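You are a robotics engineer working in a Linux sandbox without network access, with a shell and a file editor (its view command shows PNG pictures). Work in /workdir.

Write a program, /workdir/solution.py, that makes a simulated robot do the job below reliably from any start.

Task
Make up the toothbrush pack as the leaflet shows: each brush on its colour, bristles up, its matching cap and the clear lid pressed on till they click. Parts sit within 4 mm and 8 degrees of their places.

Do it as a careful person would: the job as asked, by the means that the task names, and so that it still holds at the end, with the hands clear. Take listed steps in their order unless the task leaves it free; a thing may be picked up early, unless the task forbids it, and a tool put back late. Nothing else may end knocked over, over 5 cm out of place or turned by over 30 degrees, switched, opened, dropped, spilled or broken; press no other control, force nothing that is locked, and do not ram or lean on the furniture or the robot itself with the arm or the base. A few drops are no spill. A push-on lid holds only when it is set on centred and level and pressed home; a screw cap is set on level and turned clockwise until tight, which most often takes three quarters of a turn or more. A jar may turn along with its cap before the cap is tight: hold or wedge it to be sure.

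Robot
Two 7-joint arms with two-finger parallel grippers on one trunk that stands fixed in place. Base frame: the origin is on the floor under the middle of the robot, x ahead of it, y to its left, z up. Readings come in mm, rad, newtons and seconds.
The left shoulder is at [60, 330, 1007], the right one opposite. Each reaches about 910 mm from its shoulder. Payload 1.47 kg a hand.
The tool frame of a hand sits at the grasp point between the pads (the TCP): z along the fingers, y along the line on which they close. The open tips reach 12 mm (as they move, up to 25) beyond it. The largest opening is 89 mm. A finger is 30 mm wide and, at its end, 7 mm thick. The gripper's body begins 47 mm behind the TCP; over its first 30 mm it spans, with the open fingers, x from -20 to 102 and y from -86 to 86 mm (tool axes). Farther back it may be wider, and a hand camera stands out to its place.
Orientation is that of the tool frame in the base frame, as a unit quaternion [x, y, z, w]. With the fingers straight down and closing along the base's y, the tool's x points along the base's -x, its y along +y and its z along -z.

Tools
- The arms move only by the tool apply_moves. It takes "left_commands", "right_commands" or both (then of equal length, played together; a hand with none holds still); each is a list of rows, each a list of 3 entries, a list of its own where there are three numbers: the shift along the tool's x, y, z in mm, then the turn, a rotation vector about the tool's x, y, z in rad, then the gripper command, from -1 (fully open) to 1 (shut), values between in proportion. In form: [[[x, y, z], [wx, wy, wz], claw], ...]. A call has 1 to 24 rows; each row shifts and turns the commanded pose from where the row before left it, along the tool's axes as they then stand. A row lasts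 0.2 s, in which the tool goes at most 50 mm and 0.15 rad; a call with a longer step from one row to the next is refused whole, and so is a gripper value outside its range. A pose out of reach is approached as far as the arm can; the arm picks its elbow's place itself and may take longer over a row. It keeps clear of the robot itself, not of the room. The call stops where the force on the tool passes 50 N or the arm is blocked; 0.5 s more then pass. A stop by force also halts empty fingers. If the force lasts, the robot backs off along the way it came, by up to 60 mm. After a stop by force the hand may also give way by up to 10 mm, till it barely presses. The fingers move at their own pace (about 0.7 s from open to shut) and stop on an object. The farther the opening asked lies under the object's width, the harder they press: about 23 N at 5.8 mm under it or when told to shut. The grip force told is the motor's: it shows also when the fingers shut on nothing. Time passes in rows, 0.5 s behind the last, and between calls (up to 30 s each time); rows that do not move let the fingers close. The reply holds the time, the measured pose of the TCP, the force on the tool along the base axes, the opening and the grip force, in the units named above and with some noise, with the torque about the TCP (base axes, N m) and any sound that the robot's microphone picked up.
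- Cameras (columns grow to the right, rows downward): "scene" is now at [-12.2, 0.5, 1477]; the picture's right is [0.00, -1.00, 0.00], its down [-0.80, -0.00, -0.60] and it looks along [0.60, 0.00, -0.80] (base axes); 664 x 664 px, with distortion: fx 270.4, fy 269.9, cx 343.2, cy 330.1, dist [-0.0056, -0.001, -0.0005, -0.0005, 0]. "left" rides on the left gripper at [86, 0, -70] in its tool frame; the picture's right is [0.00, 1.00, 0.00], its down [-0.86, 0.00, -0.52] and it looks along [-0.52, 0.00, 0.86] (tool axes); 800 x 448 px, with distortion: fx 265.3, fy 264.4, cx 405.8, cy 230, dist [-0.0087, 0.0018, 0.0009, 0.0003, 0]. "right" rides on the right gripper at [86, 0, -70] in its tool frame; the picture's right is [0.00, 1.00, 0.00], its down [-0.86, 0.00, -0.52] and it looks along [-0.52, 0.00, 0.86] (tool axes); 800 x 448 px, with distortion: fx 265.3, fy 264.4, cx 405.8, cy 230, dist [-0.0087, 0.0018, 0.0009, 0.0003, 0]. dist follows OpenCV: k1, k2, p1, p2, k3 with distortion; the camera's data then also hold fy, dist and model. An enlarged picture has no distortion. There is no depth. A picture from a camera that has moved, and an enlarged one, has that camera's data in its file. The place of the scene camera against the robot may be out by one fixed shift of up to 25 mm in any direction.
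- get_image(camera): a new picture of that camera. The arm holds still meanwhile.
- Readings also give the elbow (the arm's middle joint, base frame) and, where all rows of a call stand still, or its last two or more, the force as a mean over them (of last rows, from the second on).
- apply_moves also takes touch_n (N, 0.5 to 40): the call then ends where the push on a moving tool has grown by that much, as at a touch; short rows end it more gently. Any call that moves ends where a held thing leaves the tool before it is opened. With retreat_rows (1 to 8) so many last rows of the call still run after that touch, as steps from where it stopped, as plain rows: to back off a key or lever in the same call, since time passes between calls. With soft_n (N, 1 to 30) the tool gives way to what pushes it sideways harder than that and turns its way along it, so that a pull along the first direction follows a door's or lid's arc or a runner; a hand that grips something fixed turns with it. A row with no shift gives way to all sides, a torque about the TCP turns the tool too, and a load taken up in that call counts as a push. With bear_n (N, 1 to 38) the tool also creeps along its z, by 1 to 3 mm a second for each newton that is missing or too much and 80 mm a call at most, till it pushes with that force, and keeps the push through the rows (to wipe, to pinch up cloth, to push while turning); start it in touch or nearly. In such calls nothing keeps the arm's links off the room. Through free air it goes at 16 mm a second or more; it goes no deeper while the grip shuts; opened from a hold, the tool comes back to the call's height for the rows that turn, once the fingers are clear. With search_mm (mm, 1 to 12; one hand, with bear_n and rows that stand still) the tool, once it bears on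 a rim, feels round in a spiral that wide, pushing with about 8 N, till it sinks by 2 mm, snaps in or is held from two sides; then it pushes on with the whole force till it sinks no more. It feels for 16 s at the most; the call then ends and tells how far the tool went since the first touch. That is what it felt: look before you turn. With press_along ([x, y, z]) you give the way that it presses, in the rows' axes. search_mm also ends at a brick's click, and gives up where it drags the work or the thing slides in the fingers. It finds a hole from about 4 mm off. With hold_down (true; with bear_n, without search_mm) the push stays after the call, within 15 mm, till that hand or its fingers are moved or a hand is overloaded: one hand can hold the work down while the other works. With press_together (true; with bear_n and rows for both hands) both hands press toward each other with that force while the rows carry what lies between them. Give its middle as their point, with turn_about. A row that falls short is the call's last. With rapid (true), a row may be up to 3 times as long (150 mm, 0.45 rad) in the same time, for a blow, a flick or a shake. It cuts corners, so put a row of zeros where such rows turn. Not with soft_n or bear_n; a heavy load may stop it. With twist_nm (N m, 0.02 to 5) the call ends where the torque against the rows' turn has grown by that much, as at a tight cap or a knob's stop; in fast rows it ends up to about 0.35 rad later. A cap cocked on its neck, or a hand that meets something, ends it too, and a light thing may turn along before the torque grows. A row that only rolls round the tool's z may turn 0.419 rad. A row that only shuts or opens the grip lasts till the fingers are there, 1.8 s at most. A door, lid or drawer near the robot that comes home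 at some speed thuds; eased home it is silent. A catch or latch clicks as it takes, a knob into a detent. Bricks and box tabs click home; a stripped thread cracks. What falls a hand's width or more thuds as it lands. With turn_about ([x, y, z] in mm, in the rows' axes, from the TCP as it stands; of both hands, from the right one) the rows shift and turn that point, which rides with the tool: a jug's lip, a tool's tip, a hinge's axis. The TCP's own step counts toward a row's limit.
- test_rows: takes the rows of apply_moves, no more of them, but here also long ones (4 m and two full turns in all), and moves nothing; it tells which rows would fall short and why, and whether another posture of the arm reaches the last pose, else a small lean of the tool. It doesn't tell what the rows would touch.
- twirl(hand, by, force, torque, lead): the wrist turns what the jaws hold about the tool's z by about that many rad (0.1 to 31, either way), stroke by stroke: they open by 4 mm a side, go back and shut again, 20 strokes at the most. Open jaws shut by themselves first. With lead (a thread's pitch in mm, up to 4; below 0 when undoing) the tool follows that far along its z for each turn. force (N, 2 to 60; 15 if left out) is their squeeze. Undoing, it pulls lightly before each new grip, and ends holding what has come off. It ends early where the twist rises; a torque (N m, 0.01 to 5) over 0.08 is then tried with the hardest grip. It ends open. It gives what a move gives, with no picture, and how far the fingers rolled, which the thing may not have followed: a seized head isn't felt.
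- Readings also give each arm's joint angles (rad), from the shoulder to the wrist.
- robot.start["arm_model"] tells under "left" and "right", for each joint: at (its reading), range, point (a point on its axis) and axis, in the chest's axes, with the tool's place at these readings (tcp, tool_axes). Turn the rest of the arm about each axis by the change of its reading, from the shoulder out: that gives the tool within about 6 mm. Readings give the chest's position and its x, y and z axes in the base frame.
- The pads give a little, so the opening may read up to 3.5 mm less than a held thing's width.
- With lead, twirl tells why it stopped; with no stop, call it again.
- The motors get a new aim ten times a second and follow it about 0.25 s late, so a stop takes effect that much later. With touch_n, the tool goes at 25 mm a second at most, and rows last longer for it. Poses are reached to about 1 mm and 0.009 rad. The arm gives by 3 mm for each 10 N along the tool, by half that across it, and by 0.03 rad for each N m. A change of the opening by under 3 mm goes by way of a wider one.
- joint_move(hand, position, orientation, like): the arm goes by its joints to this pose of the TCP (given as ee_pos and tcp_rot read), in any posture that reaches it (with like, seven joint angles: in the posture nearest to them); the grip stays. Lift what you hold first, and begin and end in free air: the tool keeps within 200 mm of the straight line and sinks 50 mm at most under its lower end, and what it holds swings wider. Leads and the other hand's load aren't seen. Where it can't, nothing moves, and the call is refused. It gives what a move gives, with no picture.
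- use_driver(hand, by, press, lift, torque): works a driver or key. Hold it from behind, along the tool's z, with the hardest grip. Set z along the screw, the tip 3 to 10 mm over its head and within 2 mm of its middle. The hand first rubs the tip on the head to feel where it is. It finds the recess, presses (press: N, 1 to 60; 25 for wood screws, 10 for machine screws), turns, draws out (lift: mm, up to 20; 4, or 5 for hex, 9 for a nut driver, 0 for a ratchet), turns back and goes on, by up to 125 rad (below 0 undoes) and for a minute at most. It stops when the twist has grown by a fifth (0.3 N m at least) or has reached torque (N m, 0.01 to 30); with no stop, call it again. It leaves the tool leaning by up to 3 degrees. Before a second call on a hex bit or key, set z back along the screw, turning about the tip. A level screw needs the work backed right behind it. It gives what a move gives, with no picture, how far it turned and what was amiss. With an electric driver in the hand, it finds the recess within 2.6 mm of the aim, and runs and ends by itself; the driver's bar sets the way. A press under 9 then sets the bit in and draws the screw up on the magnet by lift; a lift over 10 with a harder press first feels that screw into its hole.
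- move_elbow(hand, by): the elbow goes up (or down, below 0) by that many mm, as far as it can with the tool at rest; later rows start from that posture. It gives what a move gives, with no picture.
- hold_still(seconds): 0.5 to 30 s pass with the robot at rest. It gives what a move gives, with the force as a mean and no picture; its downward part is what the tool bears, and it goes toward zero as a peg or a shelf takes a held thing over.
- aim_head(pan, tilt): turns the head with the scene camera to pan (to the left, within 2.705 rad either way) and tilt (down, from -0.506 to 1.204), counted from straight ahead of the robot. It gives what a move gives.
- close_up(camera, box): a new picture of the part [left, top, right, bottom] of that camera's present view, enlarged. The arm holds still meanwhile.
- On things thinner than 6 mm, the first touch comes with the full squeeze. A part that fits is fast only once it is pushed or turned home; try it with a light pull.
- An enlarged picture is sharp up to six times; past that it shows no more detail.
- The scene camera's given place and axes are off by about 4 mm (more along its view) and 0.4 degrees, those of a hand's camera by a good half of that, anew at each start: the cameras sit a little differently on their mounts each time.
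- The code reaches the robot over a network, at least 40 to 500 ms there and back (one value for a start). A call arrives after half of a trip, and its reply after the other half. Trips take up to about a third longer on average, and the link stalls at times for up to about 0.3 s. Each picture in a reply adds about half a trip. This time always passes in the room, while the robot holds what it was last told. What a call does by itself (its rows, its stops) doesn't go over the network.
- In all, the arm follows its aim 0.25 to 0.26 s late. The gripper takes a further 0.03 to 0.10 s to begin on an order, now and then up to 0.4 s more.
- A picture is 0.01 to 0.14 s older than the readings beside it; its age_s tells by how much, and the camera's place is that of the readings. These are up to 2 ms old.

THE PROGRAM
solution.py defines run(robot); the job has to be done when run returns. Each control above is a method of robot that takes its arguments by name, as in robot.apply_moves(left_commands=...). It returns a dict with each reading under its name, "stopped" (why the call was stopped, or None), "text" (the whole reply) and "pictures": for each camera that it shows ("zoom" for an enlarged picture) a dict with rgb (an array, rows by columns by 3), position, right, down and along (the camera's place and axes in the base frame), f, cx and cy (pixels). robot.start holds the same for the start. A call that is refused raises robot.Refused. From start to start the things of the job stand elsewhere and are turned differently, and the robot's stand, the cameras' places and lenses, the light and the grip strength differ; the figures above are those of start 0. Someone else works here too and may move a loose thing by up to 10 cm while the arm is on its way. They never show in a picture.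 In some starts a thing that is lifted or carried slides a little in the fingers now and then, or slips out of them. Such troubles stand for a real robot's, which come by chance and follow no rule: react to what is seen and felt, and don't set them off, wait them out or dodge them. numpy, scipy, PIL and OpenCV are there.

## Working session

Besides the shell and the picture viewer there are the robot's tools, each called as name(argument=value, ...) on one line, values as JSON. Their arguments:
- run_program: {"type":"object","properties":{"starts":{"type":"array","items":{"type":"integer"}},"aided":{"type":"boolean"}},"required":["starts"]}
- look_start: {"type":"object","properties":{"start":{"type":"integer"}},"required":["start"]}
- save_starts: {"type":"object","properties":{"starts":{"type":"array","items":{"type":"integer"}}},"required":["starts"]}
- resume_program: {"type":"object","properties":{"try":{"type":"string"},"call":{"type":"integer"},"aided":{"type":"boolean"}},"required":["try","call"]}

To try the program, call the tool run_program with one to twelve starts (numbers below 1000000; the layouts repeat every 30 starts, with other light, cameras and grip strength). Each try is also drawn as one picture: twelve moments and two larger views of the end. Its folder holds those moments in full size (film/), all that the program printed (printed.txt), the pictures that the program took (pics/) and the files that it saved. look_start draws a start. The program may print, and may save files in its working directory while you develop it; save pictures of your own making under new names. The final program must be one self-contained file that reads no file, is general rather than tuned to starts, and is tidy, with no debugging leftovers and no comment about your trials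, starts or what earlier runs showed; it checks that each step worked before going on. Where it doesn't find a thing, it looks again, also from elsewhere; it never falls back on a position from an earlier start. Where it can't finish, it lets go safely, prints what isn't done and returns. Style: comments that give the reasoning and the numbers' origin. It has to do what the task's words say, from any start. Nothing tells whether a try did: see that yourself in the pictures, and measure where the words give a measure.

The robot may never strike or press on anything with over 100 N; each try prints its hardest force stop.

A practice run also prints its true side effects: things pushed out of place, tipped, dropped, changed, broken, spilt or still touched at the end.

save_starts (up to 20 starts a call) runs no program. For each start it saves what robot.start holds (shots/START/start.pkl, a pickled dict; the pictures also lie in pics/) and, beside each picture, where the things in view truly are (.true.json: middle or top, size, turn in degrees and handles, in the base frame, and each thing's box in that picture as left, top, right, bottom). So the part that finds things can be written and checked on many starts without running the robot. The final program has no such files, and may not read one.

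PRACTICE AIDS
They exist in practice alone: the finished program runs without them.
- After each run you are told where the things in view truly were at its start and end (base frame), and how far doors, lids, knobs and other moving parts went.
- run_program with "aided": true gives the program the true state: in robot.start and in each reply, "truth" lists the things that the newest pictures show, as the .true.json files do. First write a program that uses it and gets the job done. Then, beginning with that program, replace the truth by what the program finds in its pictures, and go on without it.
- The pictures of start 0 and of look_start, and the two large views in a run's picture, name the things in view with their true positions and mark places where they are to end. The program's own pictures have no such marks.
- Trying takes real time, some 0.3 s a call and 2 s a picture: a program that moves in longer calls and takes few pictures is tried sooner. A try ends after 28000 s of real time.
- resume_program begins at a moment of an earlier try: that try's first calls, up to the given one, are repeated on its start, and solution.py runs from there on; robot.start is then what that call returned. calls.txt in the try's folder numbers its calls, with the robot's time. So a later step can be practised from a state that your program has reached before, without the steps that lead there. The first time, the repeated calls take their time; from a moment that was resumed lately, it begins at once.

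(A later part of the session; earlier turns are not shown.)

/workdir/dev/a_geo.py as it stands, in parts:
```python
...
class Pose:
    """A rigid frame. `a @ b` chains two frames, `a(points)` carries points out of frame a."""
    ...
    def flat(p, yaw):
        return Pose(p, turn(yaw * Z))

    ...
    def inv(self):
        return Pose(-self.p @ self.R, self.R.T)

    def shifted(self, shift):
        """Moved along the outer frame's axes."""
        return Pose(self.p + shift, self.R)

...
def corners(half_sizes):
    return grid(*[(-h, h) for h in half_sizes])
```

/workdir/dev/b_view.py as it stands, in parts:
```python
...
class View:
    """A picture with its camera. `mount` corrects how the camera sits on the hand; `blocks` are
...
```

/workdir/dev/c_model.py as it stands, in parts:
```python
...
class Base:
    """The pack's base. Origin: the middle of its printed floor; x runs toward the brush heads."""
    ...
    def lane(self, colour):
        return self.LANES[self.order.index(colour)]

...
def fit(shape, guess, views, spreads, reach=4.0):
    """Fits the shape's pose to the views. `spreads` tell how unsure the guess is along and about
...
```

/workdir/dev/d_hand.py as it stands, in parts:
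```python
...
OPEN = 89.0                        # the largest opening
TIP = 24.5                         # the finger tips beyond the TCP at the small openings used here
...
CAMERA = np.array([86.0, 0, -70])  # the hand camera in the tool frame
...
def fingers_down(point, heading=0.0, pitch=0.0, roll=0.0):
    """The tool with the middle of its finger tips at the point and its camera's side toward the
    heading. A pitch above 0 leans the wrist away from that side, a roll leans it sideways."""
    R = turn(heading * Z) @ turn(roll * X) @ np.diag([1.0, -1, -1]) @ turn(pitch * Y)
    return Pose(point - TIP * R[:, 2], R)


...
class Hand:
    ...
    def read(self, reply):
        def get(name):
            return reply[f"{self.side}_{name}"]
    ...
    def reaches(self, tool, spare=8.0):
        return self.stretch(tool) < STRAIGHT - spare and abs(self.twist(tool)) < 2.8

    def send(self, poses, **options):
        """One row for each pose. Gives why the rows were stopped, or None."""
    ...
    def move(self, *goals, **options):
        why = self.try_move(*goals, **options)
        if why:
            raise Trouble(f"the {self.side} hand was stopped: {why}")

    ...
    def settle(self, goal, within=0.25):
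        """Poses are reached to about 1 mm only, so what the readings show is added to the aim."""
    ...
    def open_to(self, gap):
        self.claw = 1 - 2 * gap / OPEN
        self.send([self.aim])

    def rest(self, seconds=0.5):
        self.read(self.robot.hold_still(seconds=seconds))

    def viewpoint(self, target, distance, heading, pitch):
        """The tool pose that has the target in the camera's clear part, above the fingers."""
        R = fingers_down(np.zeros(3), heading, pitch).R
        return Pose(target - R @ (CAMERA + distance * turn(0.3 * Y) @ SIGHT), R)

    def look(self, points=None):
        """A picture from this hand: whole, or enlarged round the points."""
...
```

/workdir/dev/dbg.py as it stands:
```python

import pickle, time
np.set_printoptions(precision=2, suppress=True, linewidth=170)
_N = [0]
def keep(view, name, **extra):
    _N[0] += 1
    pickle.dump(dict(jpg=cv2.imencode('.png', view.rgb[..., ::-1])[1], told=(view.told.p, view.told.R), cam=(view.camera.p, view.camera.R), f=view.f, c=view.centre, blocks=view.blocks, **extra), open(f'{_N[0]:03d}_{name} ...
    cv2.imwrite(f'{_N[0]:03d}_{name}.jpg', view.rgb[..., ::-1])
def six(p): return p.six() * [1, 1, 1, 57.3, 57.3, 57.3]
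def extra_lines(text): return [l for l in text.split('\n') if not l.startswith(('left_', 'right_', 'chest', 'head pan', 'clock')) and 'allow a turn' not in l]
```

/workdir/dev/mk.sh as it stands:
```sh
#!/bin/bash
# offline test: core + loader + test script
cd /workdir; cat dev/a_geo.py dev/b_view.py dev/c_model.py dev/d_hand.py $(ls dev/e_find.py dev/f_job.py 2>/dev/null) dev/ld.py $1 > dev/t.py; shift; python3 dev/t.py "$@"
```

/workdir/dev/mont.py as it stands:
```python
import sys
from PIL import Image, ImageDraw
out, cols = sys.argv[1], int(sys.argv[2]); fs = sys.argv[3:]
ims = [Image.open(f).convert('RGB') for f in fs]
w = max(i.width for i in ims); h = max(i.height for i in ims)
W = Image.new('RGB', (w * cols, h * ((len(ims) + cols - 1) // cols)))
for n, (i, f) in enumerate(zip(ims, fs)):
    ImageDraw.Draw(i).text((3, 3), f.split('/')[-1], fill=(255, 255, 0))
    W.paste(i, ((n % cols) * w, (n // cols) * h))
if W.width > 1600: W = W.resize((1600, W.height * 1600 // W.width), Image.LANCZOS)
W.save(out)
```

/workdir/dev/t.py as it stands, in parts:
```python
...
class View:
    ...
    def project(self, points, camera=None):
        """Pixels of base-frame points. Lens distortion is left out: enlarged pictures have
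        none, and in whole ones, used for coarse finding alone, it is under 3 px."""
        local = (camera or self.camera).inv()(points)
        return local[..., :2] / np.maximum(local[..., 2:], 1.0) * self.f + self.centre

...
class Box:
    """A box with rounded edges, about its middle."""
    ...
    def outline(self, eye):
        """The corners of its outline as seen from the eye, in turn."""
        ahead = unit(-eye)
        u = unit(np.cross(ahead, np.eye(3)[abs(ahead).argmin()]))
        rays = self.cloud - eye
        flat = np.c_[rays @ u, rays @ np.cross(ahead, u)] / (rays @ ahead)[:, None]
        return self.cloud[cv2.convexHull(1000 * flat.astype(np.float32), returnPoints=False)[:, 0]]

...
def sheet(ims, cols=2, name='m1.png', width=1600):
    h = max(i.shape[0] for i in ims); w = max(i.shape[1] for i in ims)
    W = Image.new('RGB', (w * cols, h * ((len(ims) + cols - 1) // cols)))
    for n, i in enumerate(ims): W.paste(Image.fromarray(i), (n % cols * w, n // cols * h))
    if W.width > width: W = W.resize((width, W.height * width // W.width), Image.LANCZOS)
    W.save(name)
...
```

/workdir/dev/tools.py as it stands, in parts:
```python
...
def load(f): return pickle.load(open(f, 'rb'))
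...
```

View /workdir/m1.png

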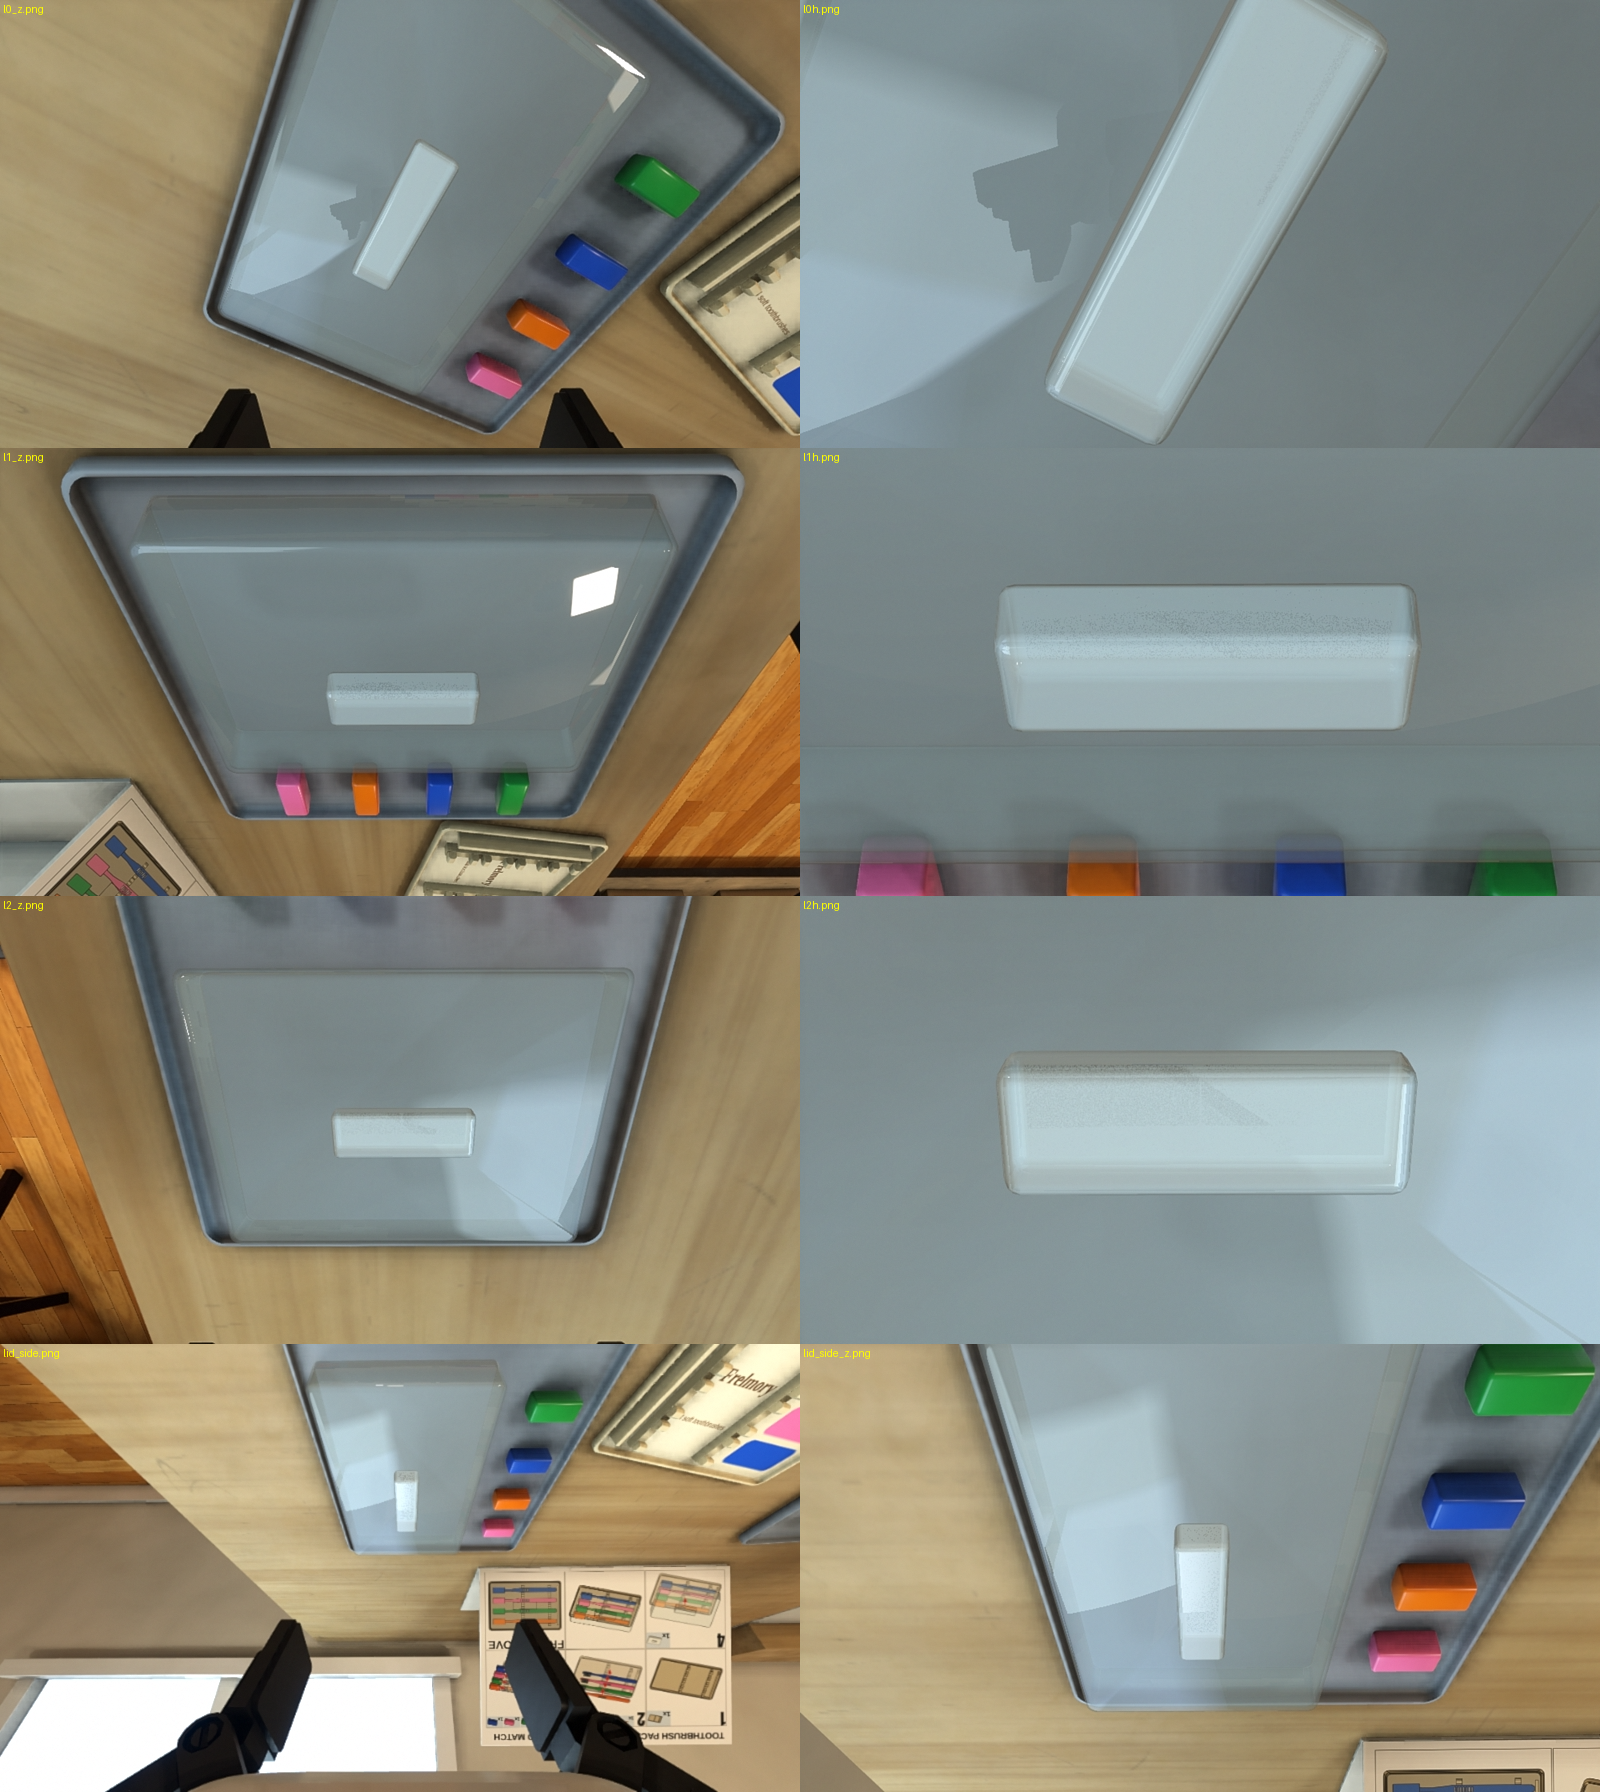

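```bash
cd /workdir && tail -n 4 runs/009_start2/calls.txt | cut -c1-200; cat > dev/e3.py <<'EOF'

def tr(reply, *names):
    for t in reply.get('truth', []):
        if any(n in t['name'] for n in names): print('   ', t['name'], t['centre'], t['yaw'], t['tilt'], t['foot_top_z'])

def run(robot):
    st = pickle.load(open('/workdir/shots/2/start.pkl', 'rb'))
    for k in ('pictures', 'arm_model'):
        if not robot.start.get(k): robot.start[k] = st[k]
    robot.start.update({k: v for k, v in robot.hold_still(seconds=0.5).items() if k != 'pictures'})
    L, R = Hand(robot, 'left'), Hand(robot, 'right')
    R.mount = np.array([-0.0039, 1.5087, -3.375, 0.000229, -0.00162, -0.00095])
    base = Base(['blue', 'pink', 'green', 'orange'])
    bR = Pose.flat([652, -25, 743.95], np.radians(-88))
    v = R.look(bR(corners((60, 70, 0)) + [60, 0, 10]))
    bR, s = fit(base, bR, [v], [3, 3, 1, .002, .002, .03], 3); print(bR.p, bR.yaw, s)
    R.move(R.aim.shifted([0, -100, 60]))
    def show(name):
        rep = robot.close_up(camera='scene', box=[290, 345, 400, 455]); keep(View(rep['pictures']['zoom']), name); tr(rep, 'brush', 'base')
    show('scene')
    y = base.lane('green')
    at = bR([-40, y, 22])
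    L.claw = 1
    g = fingers_down(at + 25 * Z, bR.yaw + np.pi, 0)
    L.move(g); L.settle(g)
    L.send([L.aim] * 6, bear_n=6); print('press', bR.inv()(L.pose(TIP * Z)), L.force, extra_lines(L.text))
    show('pressed')
    L.send([L.aim.shifted(-bR.R[:, 0] * k * 0.7) for k in range(1, 8)], bear_n=6); print('drag', bR.inv()(L.pose(TIP * Z)), L.force, extra_lines(L.text))
    show('dragged')
    L.send([L.aim] * 6, bear_n=35); print('press hard', bR.inv()(L.pose(TIP * Z)), L.force, extra_lines(L.text))
    show('hard')
    L.move(L.aim.shifted(25 * Z), step=2)
    show('lifted')
    L.claw = -1
    L.move(L.aim.shifted([0, 100, 60]))
    t = L.viewpoint(bR([-70, 0, 10]), 150, np.pi / 2 - 0.9, -0.55)
    print(L.reaches(t), t.p)
    t = L.viewpoint(bR([0, 0, 10]), 260, 0.3, 0.9)
    print(L.reaches(t), t.p, t(CAMERA))
    L.move(t)
    keep(L.look(bR(corners((110, 70, 15)) + [0, 0, 15])), 'side')
EOF
cat dev/a_geo.py dev/b_view.py dev/c_model.py dev/d_hand.py dev/dbg.py dev/e3.py > solution.py
```

```text
256 357.2 s apply_moves
257 359.2 s apply_moves
258 360.8 s apply_moves
259 361.0 s close_up
```

resume_program(try="009_start2", call=259, aided=true)

```text
start 2: the program crashed; ended at 362 s after 1 calls; force stops 0; side effects: none; picture: runs/010_start2/film.png
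truly, at the start (base frame, mm): toothbrush pack base middle [646.0, -26.0, 750.0], turned -87.0 degrees; blue toothbrush middle [750.0, 290.0, 763.0], turned 178.0 degrees; pink toothbrush middle [650.0, 294.0, 763.0], turned 178.0 degrees; green toothbrush middle [800.0, 287.0, 763.0], turned 178.0 degrees; orange toothbrush middle [700.0, 292.0, 763.0], turned 178.0 degrees; blue brush cap middle [708.0, -217.0, 754.0], turned 180.0 degrees; pink brush cap middle [808.0, -217.0, 754.0], turned 180.0 degrees; green brush cap middle [658.0, -217.0, 754.0], turned 180.0 degrees; orange brush cap middle [758.0, -217.0, 754.0], turned 180.0 degrees; pack lid middle [733.0, -334.0, 769.0], turned 0.0 degrees
truly, at the end (base frame, mm): toothbrush pack base middle [652.0, -25.0, 750.0], turned -88.0 degrees; blue toothbrush middle [605.0, -26.0, 762.0], turned -178.0 degrees; pink toothbrush middle [637.0, -25.0, 761.0], turned -178.0 degrees; green toothbrush middle [667.0, -24.0, 762.0], turned -178.0 degrees; orange toothbrush middle [699.0, -23.0, 761.0], turned -178.0 degrees; blue brush cap middle [607.0, -103.0, 756.0], turned -178.0 degrees; pink brush cap middle [808.0, -217.0, 754.0], turned 180.0 degrees; green brush cap middle [669.0, -102.0, 756.0], turned -178.0 degrees; orange brush cap middle [758.0, -217.0, 754.0], turned 180.0 degrees; pack lid middle [733.0, -334.0, 769.0], turned 0.0 degrees; cap tray middle [733.0, -297.0, 747.0], turned -90.0 degrees; toothbrush tray middle [725.0, 289.0, 747.0], turned -93.0 degrees; toothbrush pack leaflet middle [1024.0, 13.0, 873.0], turned -80.0 degrees
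Traceback (most recent call last):
  File "solution.py", line 544, in run
    v = R.look(bR(corners((60, 70, 0)) + [60, 0, 10]))
  File "solution.py", line 510, in look
    lens = self.robot.start["pictures"][self.side]
           ~~~~~~~~~~~~~~~~~~~~~~~~~~~~^^^^^^^^^^^
KeyError: 'right'
```

```bash
cd /workdir && cat >> dev/dbg.py <<'EOF'
def resumed(robot, n):
    st = pickle.load(open(f'/workdir/shots/{n % 30}/start.pkl', 'rb'))
    robot.start.update(robot.hold_still(seconds=0.5))
    for k in ('pictures', 'arm_model'): robot.start[k] = st[k]
def tr(reply, *names):
    for t in reply.get('truth', []):
        if any(n in t['name'] for n in names): print('   ', t['name'], t['centre'], t['yaw'], t['tilt'], t['foot_top_z'])
EOF
python3 - <<'EOF'
s=open('/workdir/dev/e3.py').read()
a=s.index("def tr("); b=s.index("    L, R =")
s=s[:a]+"def run(robot):\n    resumed(robot, 2)\n"+s[b:]
open('/workdir/dev/e3.py','w').write(s)
EOF
cat dev/a_geo.py dev/b_view.py dev/c_model.py dev/d_hand.py dev/dbg.py dev/e3.py > solution.py
```

```text
(no output)
```

resume_program(try="009_start2", call=259, aided=true)

```text
start 2: the program ran to its end; ended at 390 s after 20 calls; force stops 0; side effects: none; picture: runs/011_start2/film.png
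truly, at the start (base frame, mm): toothbrush pack base middle [646.0, -26.0, 750.0], turned -87.0 degrees; blue toothbrush middle [750.0, 290.0, 763.0], turned 178.0 degrees; pink toothbrush middle [650.0, 294.0, 763.0], turned 178.0 degrees; green toothbrush middle [800.0, 287.0, 763.0], turned 178.0 degrees; orange toothbrush middle [700.0, 292.0, 763.0], turned 178.0 degrees; blue brush cap middle [708.0, -217.0, 754.0], turned 180.0 degrees; pink brush cap middle [808.0, -217.0, 754.0], turned 180.0 degrees; green brush cap middle [658.0, -217.0, 754.0], turned 180.0 degrees; orange brush cap middle [758.0, -217.0, 754.0], turned 180.0 degrees; pack lid middle [733.0, -334.0, 769.0], turned 0.0 degrees
truly, at the end (base frame, mm): toothbrush pack base middle [654.0, -24.0, 750.0], turned -88.0 degrees; blue toothbrush middle [607.0, -25.0, 762.0], turned -178.0 degrees; pink toothbrush middle [638.0, -24.0, 761.0], turned -178.0 degrees; green toothbrush middle [669.0, -21.0, 761.0], turned -178.0 degrees; orange toothbrush middle [700.0, -21.0, 761.0], turned -178.0 degrees; blue brush cap middle [610.0, -103.0, 756.0], turned -178.0 degrees; pink brush cap middle [808.0, -217.0, 754.0], turned 180.0 degrees; green brush cap middle [672.0, -99.0, 762.0], turned -178.0 degrees; orange brush cap middle [758.0, -217.0, 754.0], turned 180.0 degrees; pack lid middle [733.0, -334.0, 769.0], turned 0.0 degrees; cap tray middle [733.0, -297.0, 747.0], turned -90.0 degrees; toothbrush tray middle [725.0, 289.0, 747.0], turned -93.0 degrees
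othbrush pack leaflet [1024.0, 13.0, 873.0] -80.0 0 [740.0, 1005.0]
drag [-42.94  16.58  17.92] [-0.6 -0.7  5.1] []
    toothbrush pack base [652.0, -25.0, 750.0] -88.0 0 [740.0, 761.0]
    blue toothbrush [605.0, -26.0, 762.0] -178.0 96 [745.0, 779.0]
    pink toothbrush [637.0, -25.0, 761.0] -178.0 90 [753.0, 769.0]
    green toothbrush [668.0, -23.0, 761.0] -178.0 90 [753.0, 769.0]
    orange toothbrush [699.0, -23.0, 761.0] -178.0 90 [753.0, 769.0]
    blue brush cap [607.0, -103.0, 756.0] -178.0 96 [744.0, 768.0]
    pink brush cap [808.0, -217.0, 754.0] 180.0 90 [744.0, 764.0]
    green brush cap [670.0, -101.0, 762.0] -178.0 90 [752.0, 772.0]
    orange brush cap [758.0, -217.0, 754.0] 180.0 90 [744.0, 764.0]
    toothbrush tray [725.0, 289.0, 747.0] -93.0 0 [740.0, 755.0]
    toothbrush pack leaflet [1024.0, 13.0, 873.0] -80.0 0 [740.0, 1005.0]
press hard [-41.39  21.54  17.63] [-6.55  2.6  25.79] []
    toothbrush pack base [657.0, -26.0, 750.0] -88.0 0 [740.0, 761.0]
    blue toothbrush [610.0, -27.0, 762.0] -178.0 96 [745.0, 779.0]
    pink toothbrush [642.0, -26.0, 761.0] -178.0 90 [753.0, 769.0]
    green toothbrush [673.0, -25.0, 761.0] -178.0 90 [753.0, 769.0]
    orange toothbrush [704.0, -24.0, 761.0] -178.0 90 [753.0, 769.0]
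    blue brush cap [612.0, -105.0, 756.0] -178.0 96 [744.0, 767.0]
    pink brush cap [808.0, -217.0, 754.0] 180.0 90 [744.0, 764.0]
    green brush cap [675.0, -103.0, 762.0] -178.0 90 [752.0, 772.0]
    orange brush cap [758.0, -217.0, 754.0] 180.0 90 [744.0, 764.0]
    toothbrush tray [725.0, 289.0, 747.0] -93.0 0 [740.0, 755.0]
    toothbrush pack leaflet [1024.0, 13.0, 873.0] -80.0 0 [740.0, 1005.0]
    toothbrush pack base [654.0, -24.0, 750.0] -88.0 0 [740.0, 761.0]
    blue toothbrush [607.0, -25.0, 762.0] -178.0 96 [745.0, 779.0]
    pink toothbrush [639.0, -24.0, 761.0] -178.0 90 [753.0, 769.0]
    green toothbrush [669.0, -22.0, 761.0] -178.0 90 [753.0, 769.0]
    orange toothbrush [701.0, -22.0, 761.0] -178.0 90 [753.0, 769.0]
    blue brush cap [610.0, -103.0, 756.0] -178.0 96 [744.0, 768.0]
    pink brush cap [808.0, -217.0, 754.0] 180.0 90 [744.0, 764.0]
    green brush cap [672.0, -100.0, 762.0] -178.0 90 [752.0, 772.0]
    orange brush cap [758.0, -217.0, 754.0] 180.0 90 [744.0, 764.0]
    toothbrush tray [725.0, 289.0, 747.0] -93.0 0 [740.0, 755.0]
    toothbrush pack leaflet [1024.0, 13.0, 873.0] -80.0 0 [740.0, 1005.0]
False [647.63  43.76 844.75]
True [500.74 -71.41 849.93] [499.43 -71.81 960.81]
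```

```bash
cd /workdir && r=runs/011_start2; grep -v "tray\|leaflet\|pink\|orange" $r/printed.txt | head -24; python3 dev/mont.py m1.png 2 $r/006_side.jpg $r/005_lifted.jpg
```

```text
[651.72 -24.7  743.77] -1.5392751834967944 0.69375
    toothbrush pack base [652.0, -25.0, 750.0] -88.0 0 [740.0, 761.0]
    blue toothbrush [605.0, -26.0, 762.0] -178.0 96 [745.0, 779.0]
    green toothbrush [667.0, -24.0, 762.0] -178.0 96 [745.0, 779.0]
    blue brush cap [607.0, -103.0, 756.0] -178.0 96 [744.0, 768.0]
    green brush cap [669.0, -102.0, 756.0] -178.0 96 [744.0, 767.0]
press [-40.64  15.69  29.32] [ 0.21 -0.32 -0.13] []
    toothbrush pack base [652.0, -25.0, 750.0] -88.0 0 [740.0, 761.0]
    blue toothbrush [605.0, -26.0, 762.0] -178.0 96 [745.0, 779.0]
    green toothbrush [667.0, -24.0, 762.0] -178.0 96 [745.0, 779.0]
    blue brush cap [607.0, -103.0, 756.0] -178.0 96 [744.0, 768.0]
    green brush cap [669.0, -102.0, 756.0] -178.0 96 [744.0, 767.0]
drag [-42.94  16.58  17.92] [-0.6 -0.7  5.1] []
    toothbrush pack base [652.0, -25.0, 750.0] -88.0 0 [740.0, 761.0]
    blue toothbrush [605.0, -26.0, 762.0] -178.0 96 [745.0, 779.0]
    green toothbrush [668.0, -23.0, 761.0] -178.0 90 [753.0, 769.0]
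    blue brush cap [607.0, -103.0, 756.0] -178.0 96 [744.0, 768.0]
    green brush cap [670.0, -101.0, 762.0] -178.0 90 [752.0, 772.0]
press hard [-41.39  21.54  17.63] [-6.55  2.6  25.79] []
    toothbrush pack base [657.0, -26.0, 750.0] -88.0 0 [740.0, 761.0]
    blue toothbrush [610.0, -27.0, 762.0] -178.0 96 [745.0, 779.0]
    green toothbrush [673.0, -25.0, 761.0] -178.0 90 [753.0, 769.0]
    blue brush cap [612.0, -105.0, 756.0] -178.0 96 [744.0, 767.0]
    green brush cap [675.0, -103.0, 762.0] -178.0 90 [752.0, 772.0]
```

View /workdir/m1.png

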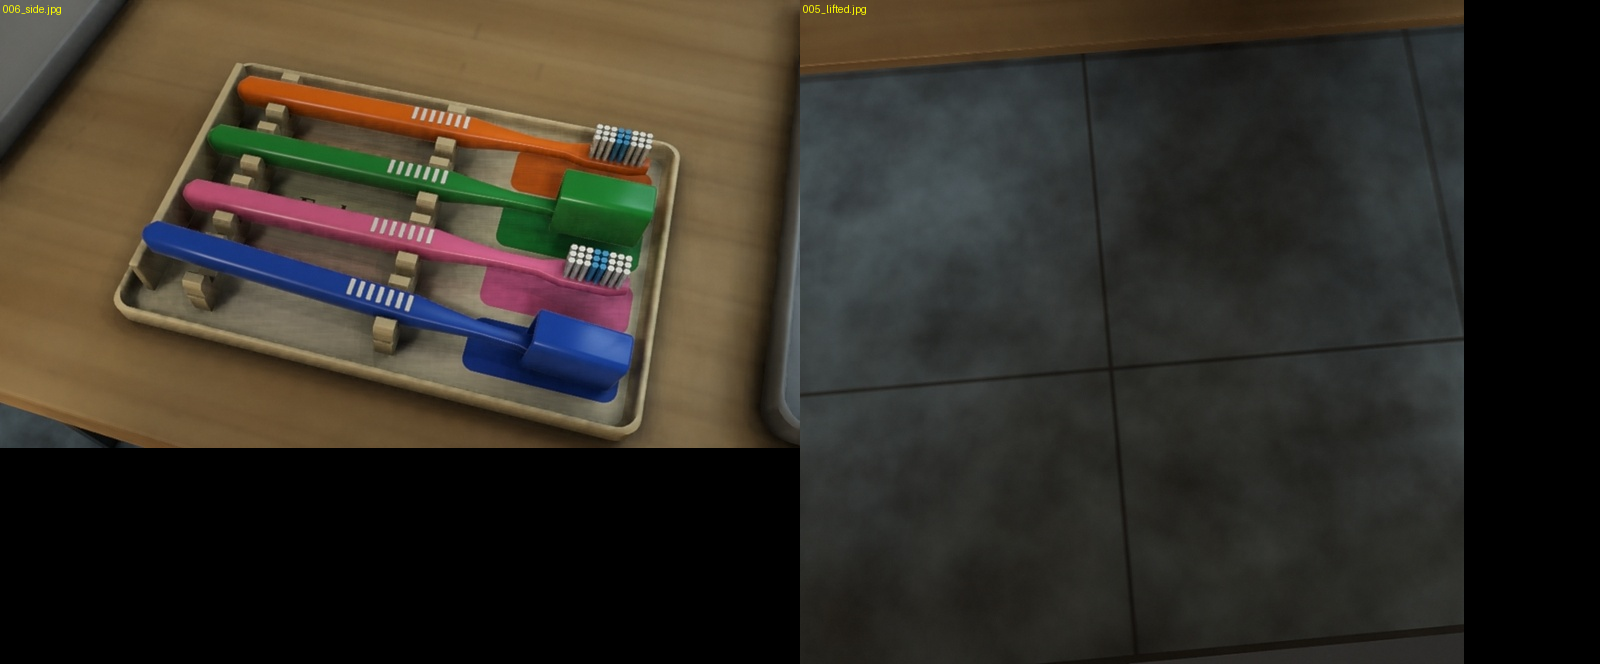

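```bash
cd /workdir && cat > dev/m5.py <<'EOF'
from scipy.optimize import least_squares
cal = np.load('dev/cal21R.npy'); print(cal)
vs = [View(pickle.load(open(f'runs/005_start21/{n}.pkl', 'rb')), cal[:6]) for n in ('l0h', 'l1h', 'l2h')]
P = Pose.flat([683, -334, 786], 0)
ims = []
for v in vs:
    im = v.rgb.copy()
    b = Box((30, 9, 8), 2, 'x')
    for u in v.project(P(b.outline(P.inv()(v.camera.p)))): cv2.circle(im, tuple(np.round(u * 16).astype(int).tolist()), 20, (255, 0, 0), -1, cv2.LINE_AA, 4)
    ims.append(im)
    print(v.val[:, 400][::4].round().astype(int))
sheet(ims)
EOF
bash dev/mk.sh dev/m5.py
```

```text
[ -1.37   0.66  -2.03  -0.     0.     0.   601.92 -40.36 744.57   1.37  67.3   61.52  25.06  31.    -0.    -0.    -0.  ]
[137 136 137 137 137 137 137 137 135 136 137 137 136 135 130 124 123 123 145 165 166 181 192 195 197 197 202 196 195 192 191 191 191 191 192 190 191 192 192 191 191 190
 190 190 190 190 190 190 189 189 189 190 190 190 190 190 190 189 190 189 190 189 190 190 190 190 190 191 190 190 190 190 189 190 189 190 190 190 189 192 193 195 197 195
 196 193 190 187 183 172 163 153 147 144 118 113 132 132 133 133 132 131 132 132 132 132 133 131 131 132 131 131]
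[138 139 139 138 137 137 137 137 136 137 136 135 133 133 133 133 132 133 133 133 132 132 131 131 131 130 131 131 131 130 130 130 130 129 109 164 167 167 167 167 167 161
 165 164 164 165 168 176 191 197 201 204 198 193 197 197 194 193 188 181 181 181 182 181 181 182 181 181 181 180 163 124 127 127 125 129 127 130 130 130 131 130 130 130
 131 131 130 130 131 130 130 130 129 129 130 130 129 127 125 123 114 112 112 104 105 106 104 106 105 105 104 105]
[137 137 137 136 136 136 137 137 137 138 137 137 136 138 138 139 138 138 140 140 140 140 140 140 140 140 140 139 141 141 142 141 142 141 143 143 144 144 144 130 139 141
 136 154 159 186 187 200 207 206 207 208 209 210 210 207 210 209 211 211 211 211 211 210 211 213 207 203 194 191 185 185 187 187 178 150 150 150 150 149 149 148 148 149
 149 150 149 152 152 152 152 153 154 154 155 156 156 156 156 156 157 156 157 156 157 157 156 156 156 157 158 157]
```

View /workdir/m1.png

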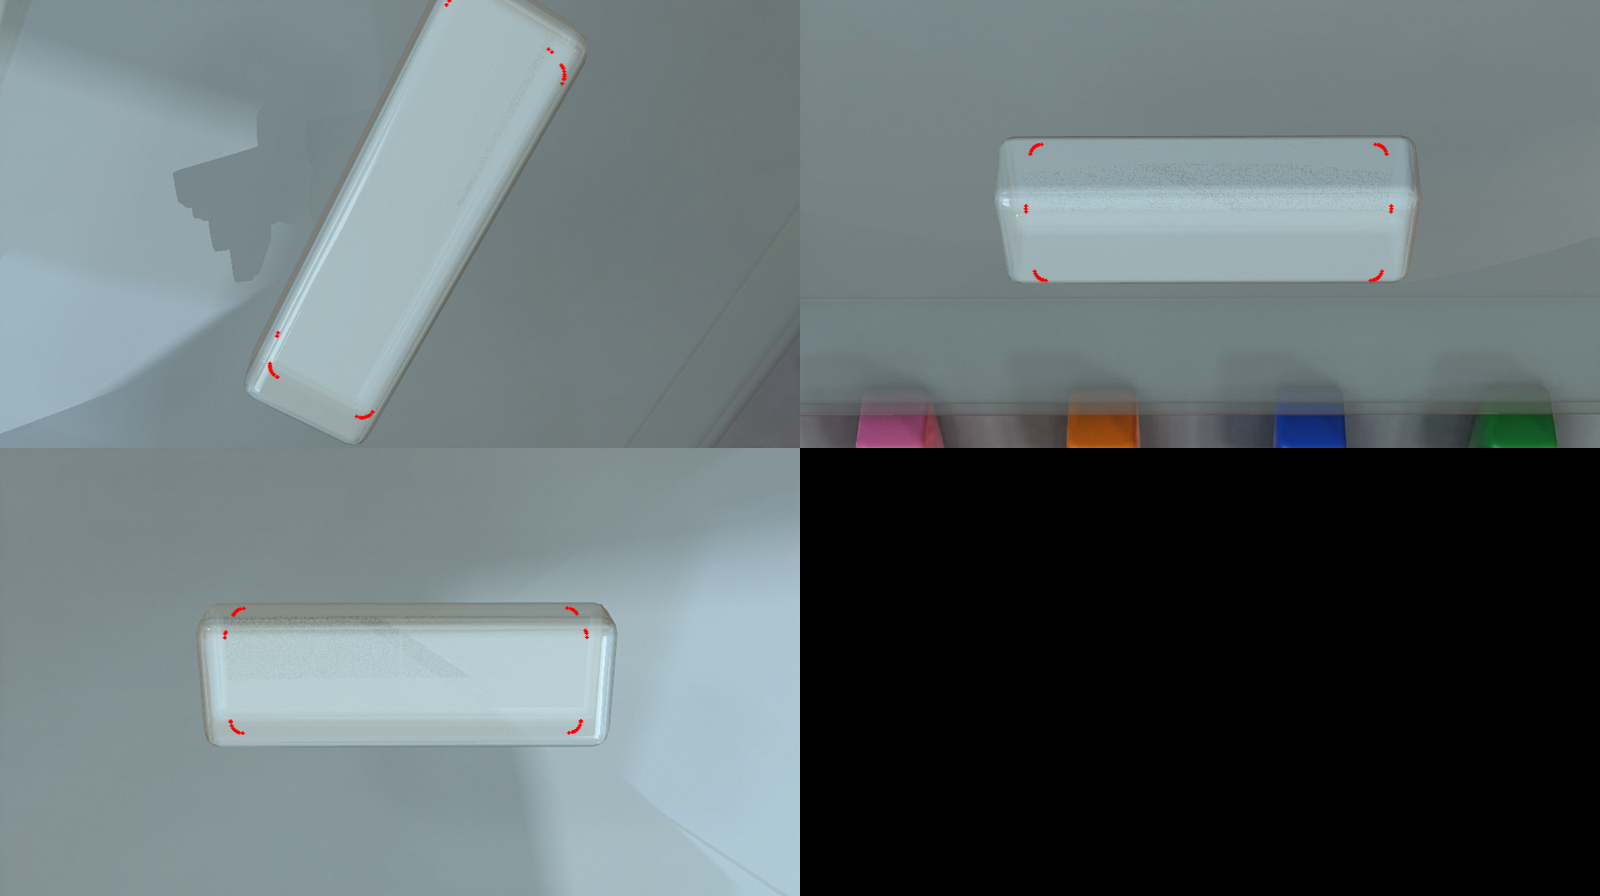

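```bash
cd /workdir && tail -n 1 runs/011_start2/calls.txt; cat > dev/e3.py <<'EOF'

def run(robot):
    resumed(robot, 2)
    L, R = Hand(robot, 'left'), Hand(robot, 'right')
    R.mount = np.array([-0.0039, 1.5087, -3.375, 0.000229, -0.00162, -0.00095])
    base = Base(['blue', 'pink', 'green', 'orange'])
    L.move(L.aim.shifted(60 * Z), fingers_down(np.array([430, 380, 950]), -np.pi / 2))
    bR = Pose.flat([654, -24, 743.95], np.radians(-88))
    def see_base():
        nonlocal bR
        v = R.look(bR(corners((45, 70, 0)) + [67, 0, 0])); keep(v, 'base', tool=(R.pose.p, R.pose.R))
        b, s = fit(base, bR, [v], [3, 3, .3, .002, .002, .03], 4); print('base', b.p, np.degrees(b.yaw), s)
        return b
    R.move(R.viewpoint(bR([67, 0, 0]), 200, np.pi / 2, 0.3)); bR = see_base()
    lid = Pose.flat([733, -334, 744], 0)
    hb = corners((40, 15, 12)) + [0, 0, 42]
    g = fingers_down(lid([0, 0, 37]), 0)
    R.claw = 1 - 2 * 50 / OPEN
    R.move(g.shifted(90 * Z)); R.settle(g.shifted(90 * Z))
    keep(R.look(lid(hb)), 'lidpre', tool=(R.pose.p, R.pose.R)); keep(R.look(), 'lidprew', tool=(R.pose.p, R.pose.R))
    R.move(g.shifted(30 * Z)); keep(R.look(lid(hb)), 'lidpre2', tool=(R.pose.p, R.pose.R))
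    R.move(g, step=15); R.settle(g); held = R.pose.inv() @ lid
    R.open_to(0); print('gap', R.gap, R.force)
    keep(R.look(lid(hb)), 'lidgrip', tool=(R.pose.p, R.pose.R))
    R.move(g.shifted(55 * Z), step=15); R.rest(2); print('weight', R.force)
    keep(R.look((R.pose @ held)(hb)), 'lidup', tool=(R.pose.p, R.pose.R))
    def at(dz, dx=0, dy=0, dyaw=0): return bR @ Pose.flat([dx, dy, dz], np.pi + np.radians(dyaw)) @ held.inv()
    R.move(at(55), step=25); R.settle(at(55))
    keep(R.look(), 'overw', tool=(R.pose.p, R.pose.R)); keep(R.look((R.pose @ held)(hb)), 'over', tool=(R.pose.p, R.pose.R))
    keep(R.look(bR(corners((30, 80, 0)) + [-90, 0, 0])), 'overtail', tool=(R.pose.p, R.pose.R))
    for off in ((4, 0, 0), (0, 2.5, 0), (0, 0, 0)):
        print('offset', off)
        R.move(at(10, *off), step=10); R.settle(at(10, *off))
        for dz in (8, 7, 6, 5, 4, 3, 2, 1, 0, -1, -2, -3, -4, -5, -6, -7, -8, -9, -10):
            R.send([at(dz, *off)] * 4)
            print('  dz', dz, six(Pose.flat([0, 0, 0], np.pi).inv() @ bR.inv() @ R.pose @ held), R.force, extra_lines(R.text))
            if R.force[2] > (6 if any(off) else 30) or 'heard' in R.text: break
        rep = robot.get_image(camera='right'); tr(rep, 'lid', 'base', 'green')
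        if 'heard' in R.text: break
        R.move(at(12, *off), step=5)
    R.move(R.aim.shifted(8 * Z), step=2); R.rest(2); print('lifted', R.force)
    rep = robot.get_image(camera='right'); tr(rep, 'lid', 'base', 'green')
    R.move(R.aim.shifted(-6 * Z), step=2)
    R.open_to(50); R.move(R.aim.shifted(80 * Z))
    keep(R.look(), 'end')
EOF
cat dev/a_geo.py dev/b_view.py dev/c_model.py dev/d_hand.py dev/dbg.py dev/e3.py > solution.py
```

```text
279 389.9 s close_up
```

resume_program(try="011_start2", call=279, aided=true)

```text
start 2: the program ran to its end; ended at 486 s after 71 calls; force stops 0; side effects: none; picture: runs/012_start2/film.png
truly, at the start (base frame, mm): toothbrush pack base middle [646.0, -26.0, 750.0], turned -87.0 degrees; blue toothbrush middle [750.0, 290.0, 763.0], turned 178.0 degrees; pink toothbrush middle [650.0, 294.0, 763.0], turned 178.0 degrees; green toothbrush middle [800.0, 287.0, 763.0], turned 178.0 degrees; orange toothbrush middle [700.0, 292.0, 763.0], turned 178.0 degrees; blue brush cap middle [708.0, -217.0, 754.0], turned 180.0 degrees; pink brush cap middle [808.0, -217.0, 754.0], turned 180.0 degrees; green brush cap middle [658.0, -217.0, 754.0], turned 180.0 degrees; orange brush cap middle [758.0, -217.0, 754.0], turned 180.0 degrees; pack lid middle [733.0, -334.0, 769.0], turned 0.0 degrees
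truly, at the end (base frame, mm): toothbrush pack base middle [653.0, -20.0, 750.0], turned -88.0 degrees; blue toothbrush middle [606.0, -21.0, 762.0], turned -178.0 degrees; pink toothbrush middle [637.0, -19.0, 761.0], turned -178.0 degrees; green toothbrush middle [668.0, -18.0, 762.0], turned -178.0 degrees; orange toothbrush middle [700.0, -17.0, 761.0], turned -178.0 degrees; blue brush cap middle [608.0, -99.0, 756.0], turned -178.0 degrees; pink brush cap middle [808.0, -217.0, 754.0], turned 180.0 degrees; green brush cap middle [671.0, -95.0, 756.0], turned -178.0 degrees; orange brush cap middle [758.0, -217.0, 754.0], turned 180.0 degrees; pack lid middle [653.0, -23.0, 781.0], turned 92.0 degrees; cap tray middle [733.0, -297.0, 747.0], turned -90.0 degrees; toothbrush tray middle [725.0, 289.0, 747.0], turned -93.0 degrees; toothbrush pack leaflet middle [1024.0, 13.0, 873.0], turned -80.0 degrees
base [653.32 -23.82 743.96] -87.93229007857937 0.8
gap 22.3 [0.   0.05 0.1 ]
weight [ 0.07  0.01 -0.51]
offset (4, 0, 0)
  dz 8 [-3.64 -0.7  11.25  0.09  0.17  0.06] [-1.85 -1.47 12.77] []
    toothbrush pack base [654.0, -23.0, 750.0] -88.0 0 [740.0, 761.0]
    green toothbrush [669.0, -21.0, 762.0] -178.0 96 [745.0, 780.0]
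    green brush cap [672.0, -99.0, 756.0] -178.0 96 [744.0, 767.0]
    pack lid [655.0, -27.0, 781.0] 92.0 3 [750.0, 811.0]
offset (0, 2.5, 0)
  dz 8 [ 0.27 -3.03 11.35  0.01  0.09 -0.1 ] [ 0.63 -3.03 18.29] []
    toothbrush pack base [657.0, -19.0, 750.0] -88.0 0 [740.0, 761.0]
    green toothbrush [672.0, -17.0, 762.0] -178.0 96 [745.0, 780.0]
    green brush cap [675.0, -95.0, 756.0] -178.0 96 [744.0, 767.0]
    pack lid [657.0, -22.0, 781.0] 92.0 3 [750.0, 811.0]
offset (0, 0, 0)
  dz 8 [ 0.93 -0.02 11.04 -0.16 -0.23 -0.02] [-0.74 -0.87 22.17] []
  dz 7 [ 0.92 -0.22 11.04 -0.16 -0.23 -0.02] [-1.5  -1.35 23.56] []
  dz 6 [ 1.09 -0.33 11.03 -0.16 -0.39 -0.02] [-1.41 -0.4  24.79] []
  dz 5 [ 1.09 -0.43 10.93 -0.16 -0.39  0.06] [-1.97 -0.99 26.38] []
  dz 4 [ 1.18 -0.73 11.03 -0.16 -0.39  0.06] [-2.54 -1.28 27.47] []
  dz 3 [ 1.35 -1.01 10.93 -0.33 -0.55  0.06] [-1.24 -1.42 28.6 ] []
  dz 2 [ 1.53 -1.13 10.93 -0.25 -0.63  0.06] [-2.91 -2.2  29.38] []
  dz 1 [ 1.51 -1.63  9.93 -0.25 -0.63  0.06] [-2.73 -2.07 29.69] []
  dz 0 [ 1.89 -1.83  9.23 -0.33 -0.71  0.06] [-3.5  -2.73 31.62] []
    toothbrush pack base [655.0, -19.0, 750.0] -88.0 0 [740.0, 761.0]
    green toothbrush [670.0, -17.0, 762.0] -178.0 96 [745.0, 780.0]
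    green brush cap [673.0, -94.0, 756.0] -178.0 96 [744.0, 767.0]
    pack lid [656.0, -22.0, 781.0] 92.0 3 [750.0, 811.0]
lifted [ 0.67 -0.3   6.83]
    toothbrush pack base [653.0, -20.0, 750.0] -88.0 0 [740.0, 761.0]
    green toothbrush [668.0, -18.0, 762.0] -178.0 96 [745.0, 780.0]
    green brush cap [671.0, -96.0, 756.0] -178.0 96 [744.0, 767.0]
    pack lid [652.0, -23.0, 781.0] 92.0 3 [750.0, 811.0]
```

```bash
cd /workdir && r=runs/012_start2; sed -n '280,310p' $r/calls.txt | tr '\n' ';'; python3 dev/mont.py m1.png 2 $r/002_lidpre.jpg $r/004_lidpre2.jpg $r/005_lidgrip.jpg $r/006_lidup.jpg $r/007_overw.jpg $r/008_over.jpg $r/009_overtail.jpg $r/010_end.jpg
```

```text
280 391.1 s hold_still;281 396.6 s apply_moves;282 398.6 s apply_moves;283 400.6 s apply_moves;284 400.8 s close_up;285 405.9 s apply_moves;286 406.9 s apply_moves;287 407.9 s apply_moves;288 409.0 s apply_moves;289 410.0 s apply_moves;290 410.1 s close_up;291 410.5 s get_image;292 412.3 s apply_moves;293 412.4 s close_up;294 414.4 s apply_moves;295 415.4 s apply_moves;296 416.4 s apply_moves;297 417.4 s apply_moves;298 418.5 s apply_moves;299 419.7 s apply_moves;300 419.9 s close_up;301 422.2 s apply_moves;302 424.8 s hold_still;303 425.0 s close_up;304 430.1 s apply_moves;305 431.2 s apply_moves;306 432.2 s apply_moves;307 433.2 s apply_moves;308 434.4 s apply_moves;309 434.5 s get_image;310 434.8 s close_up;
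```

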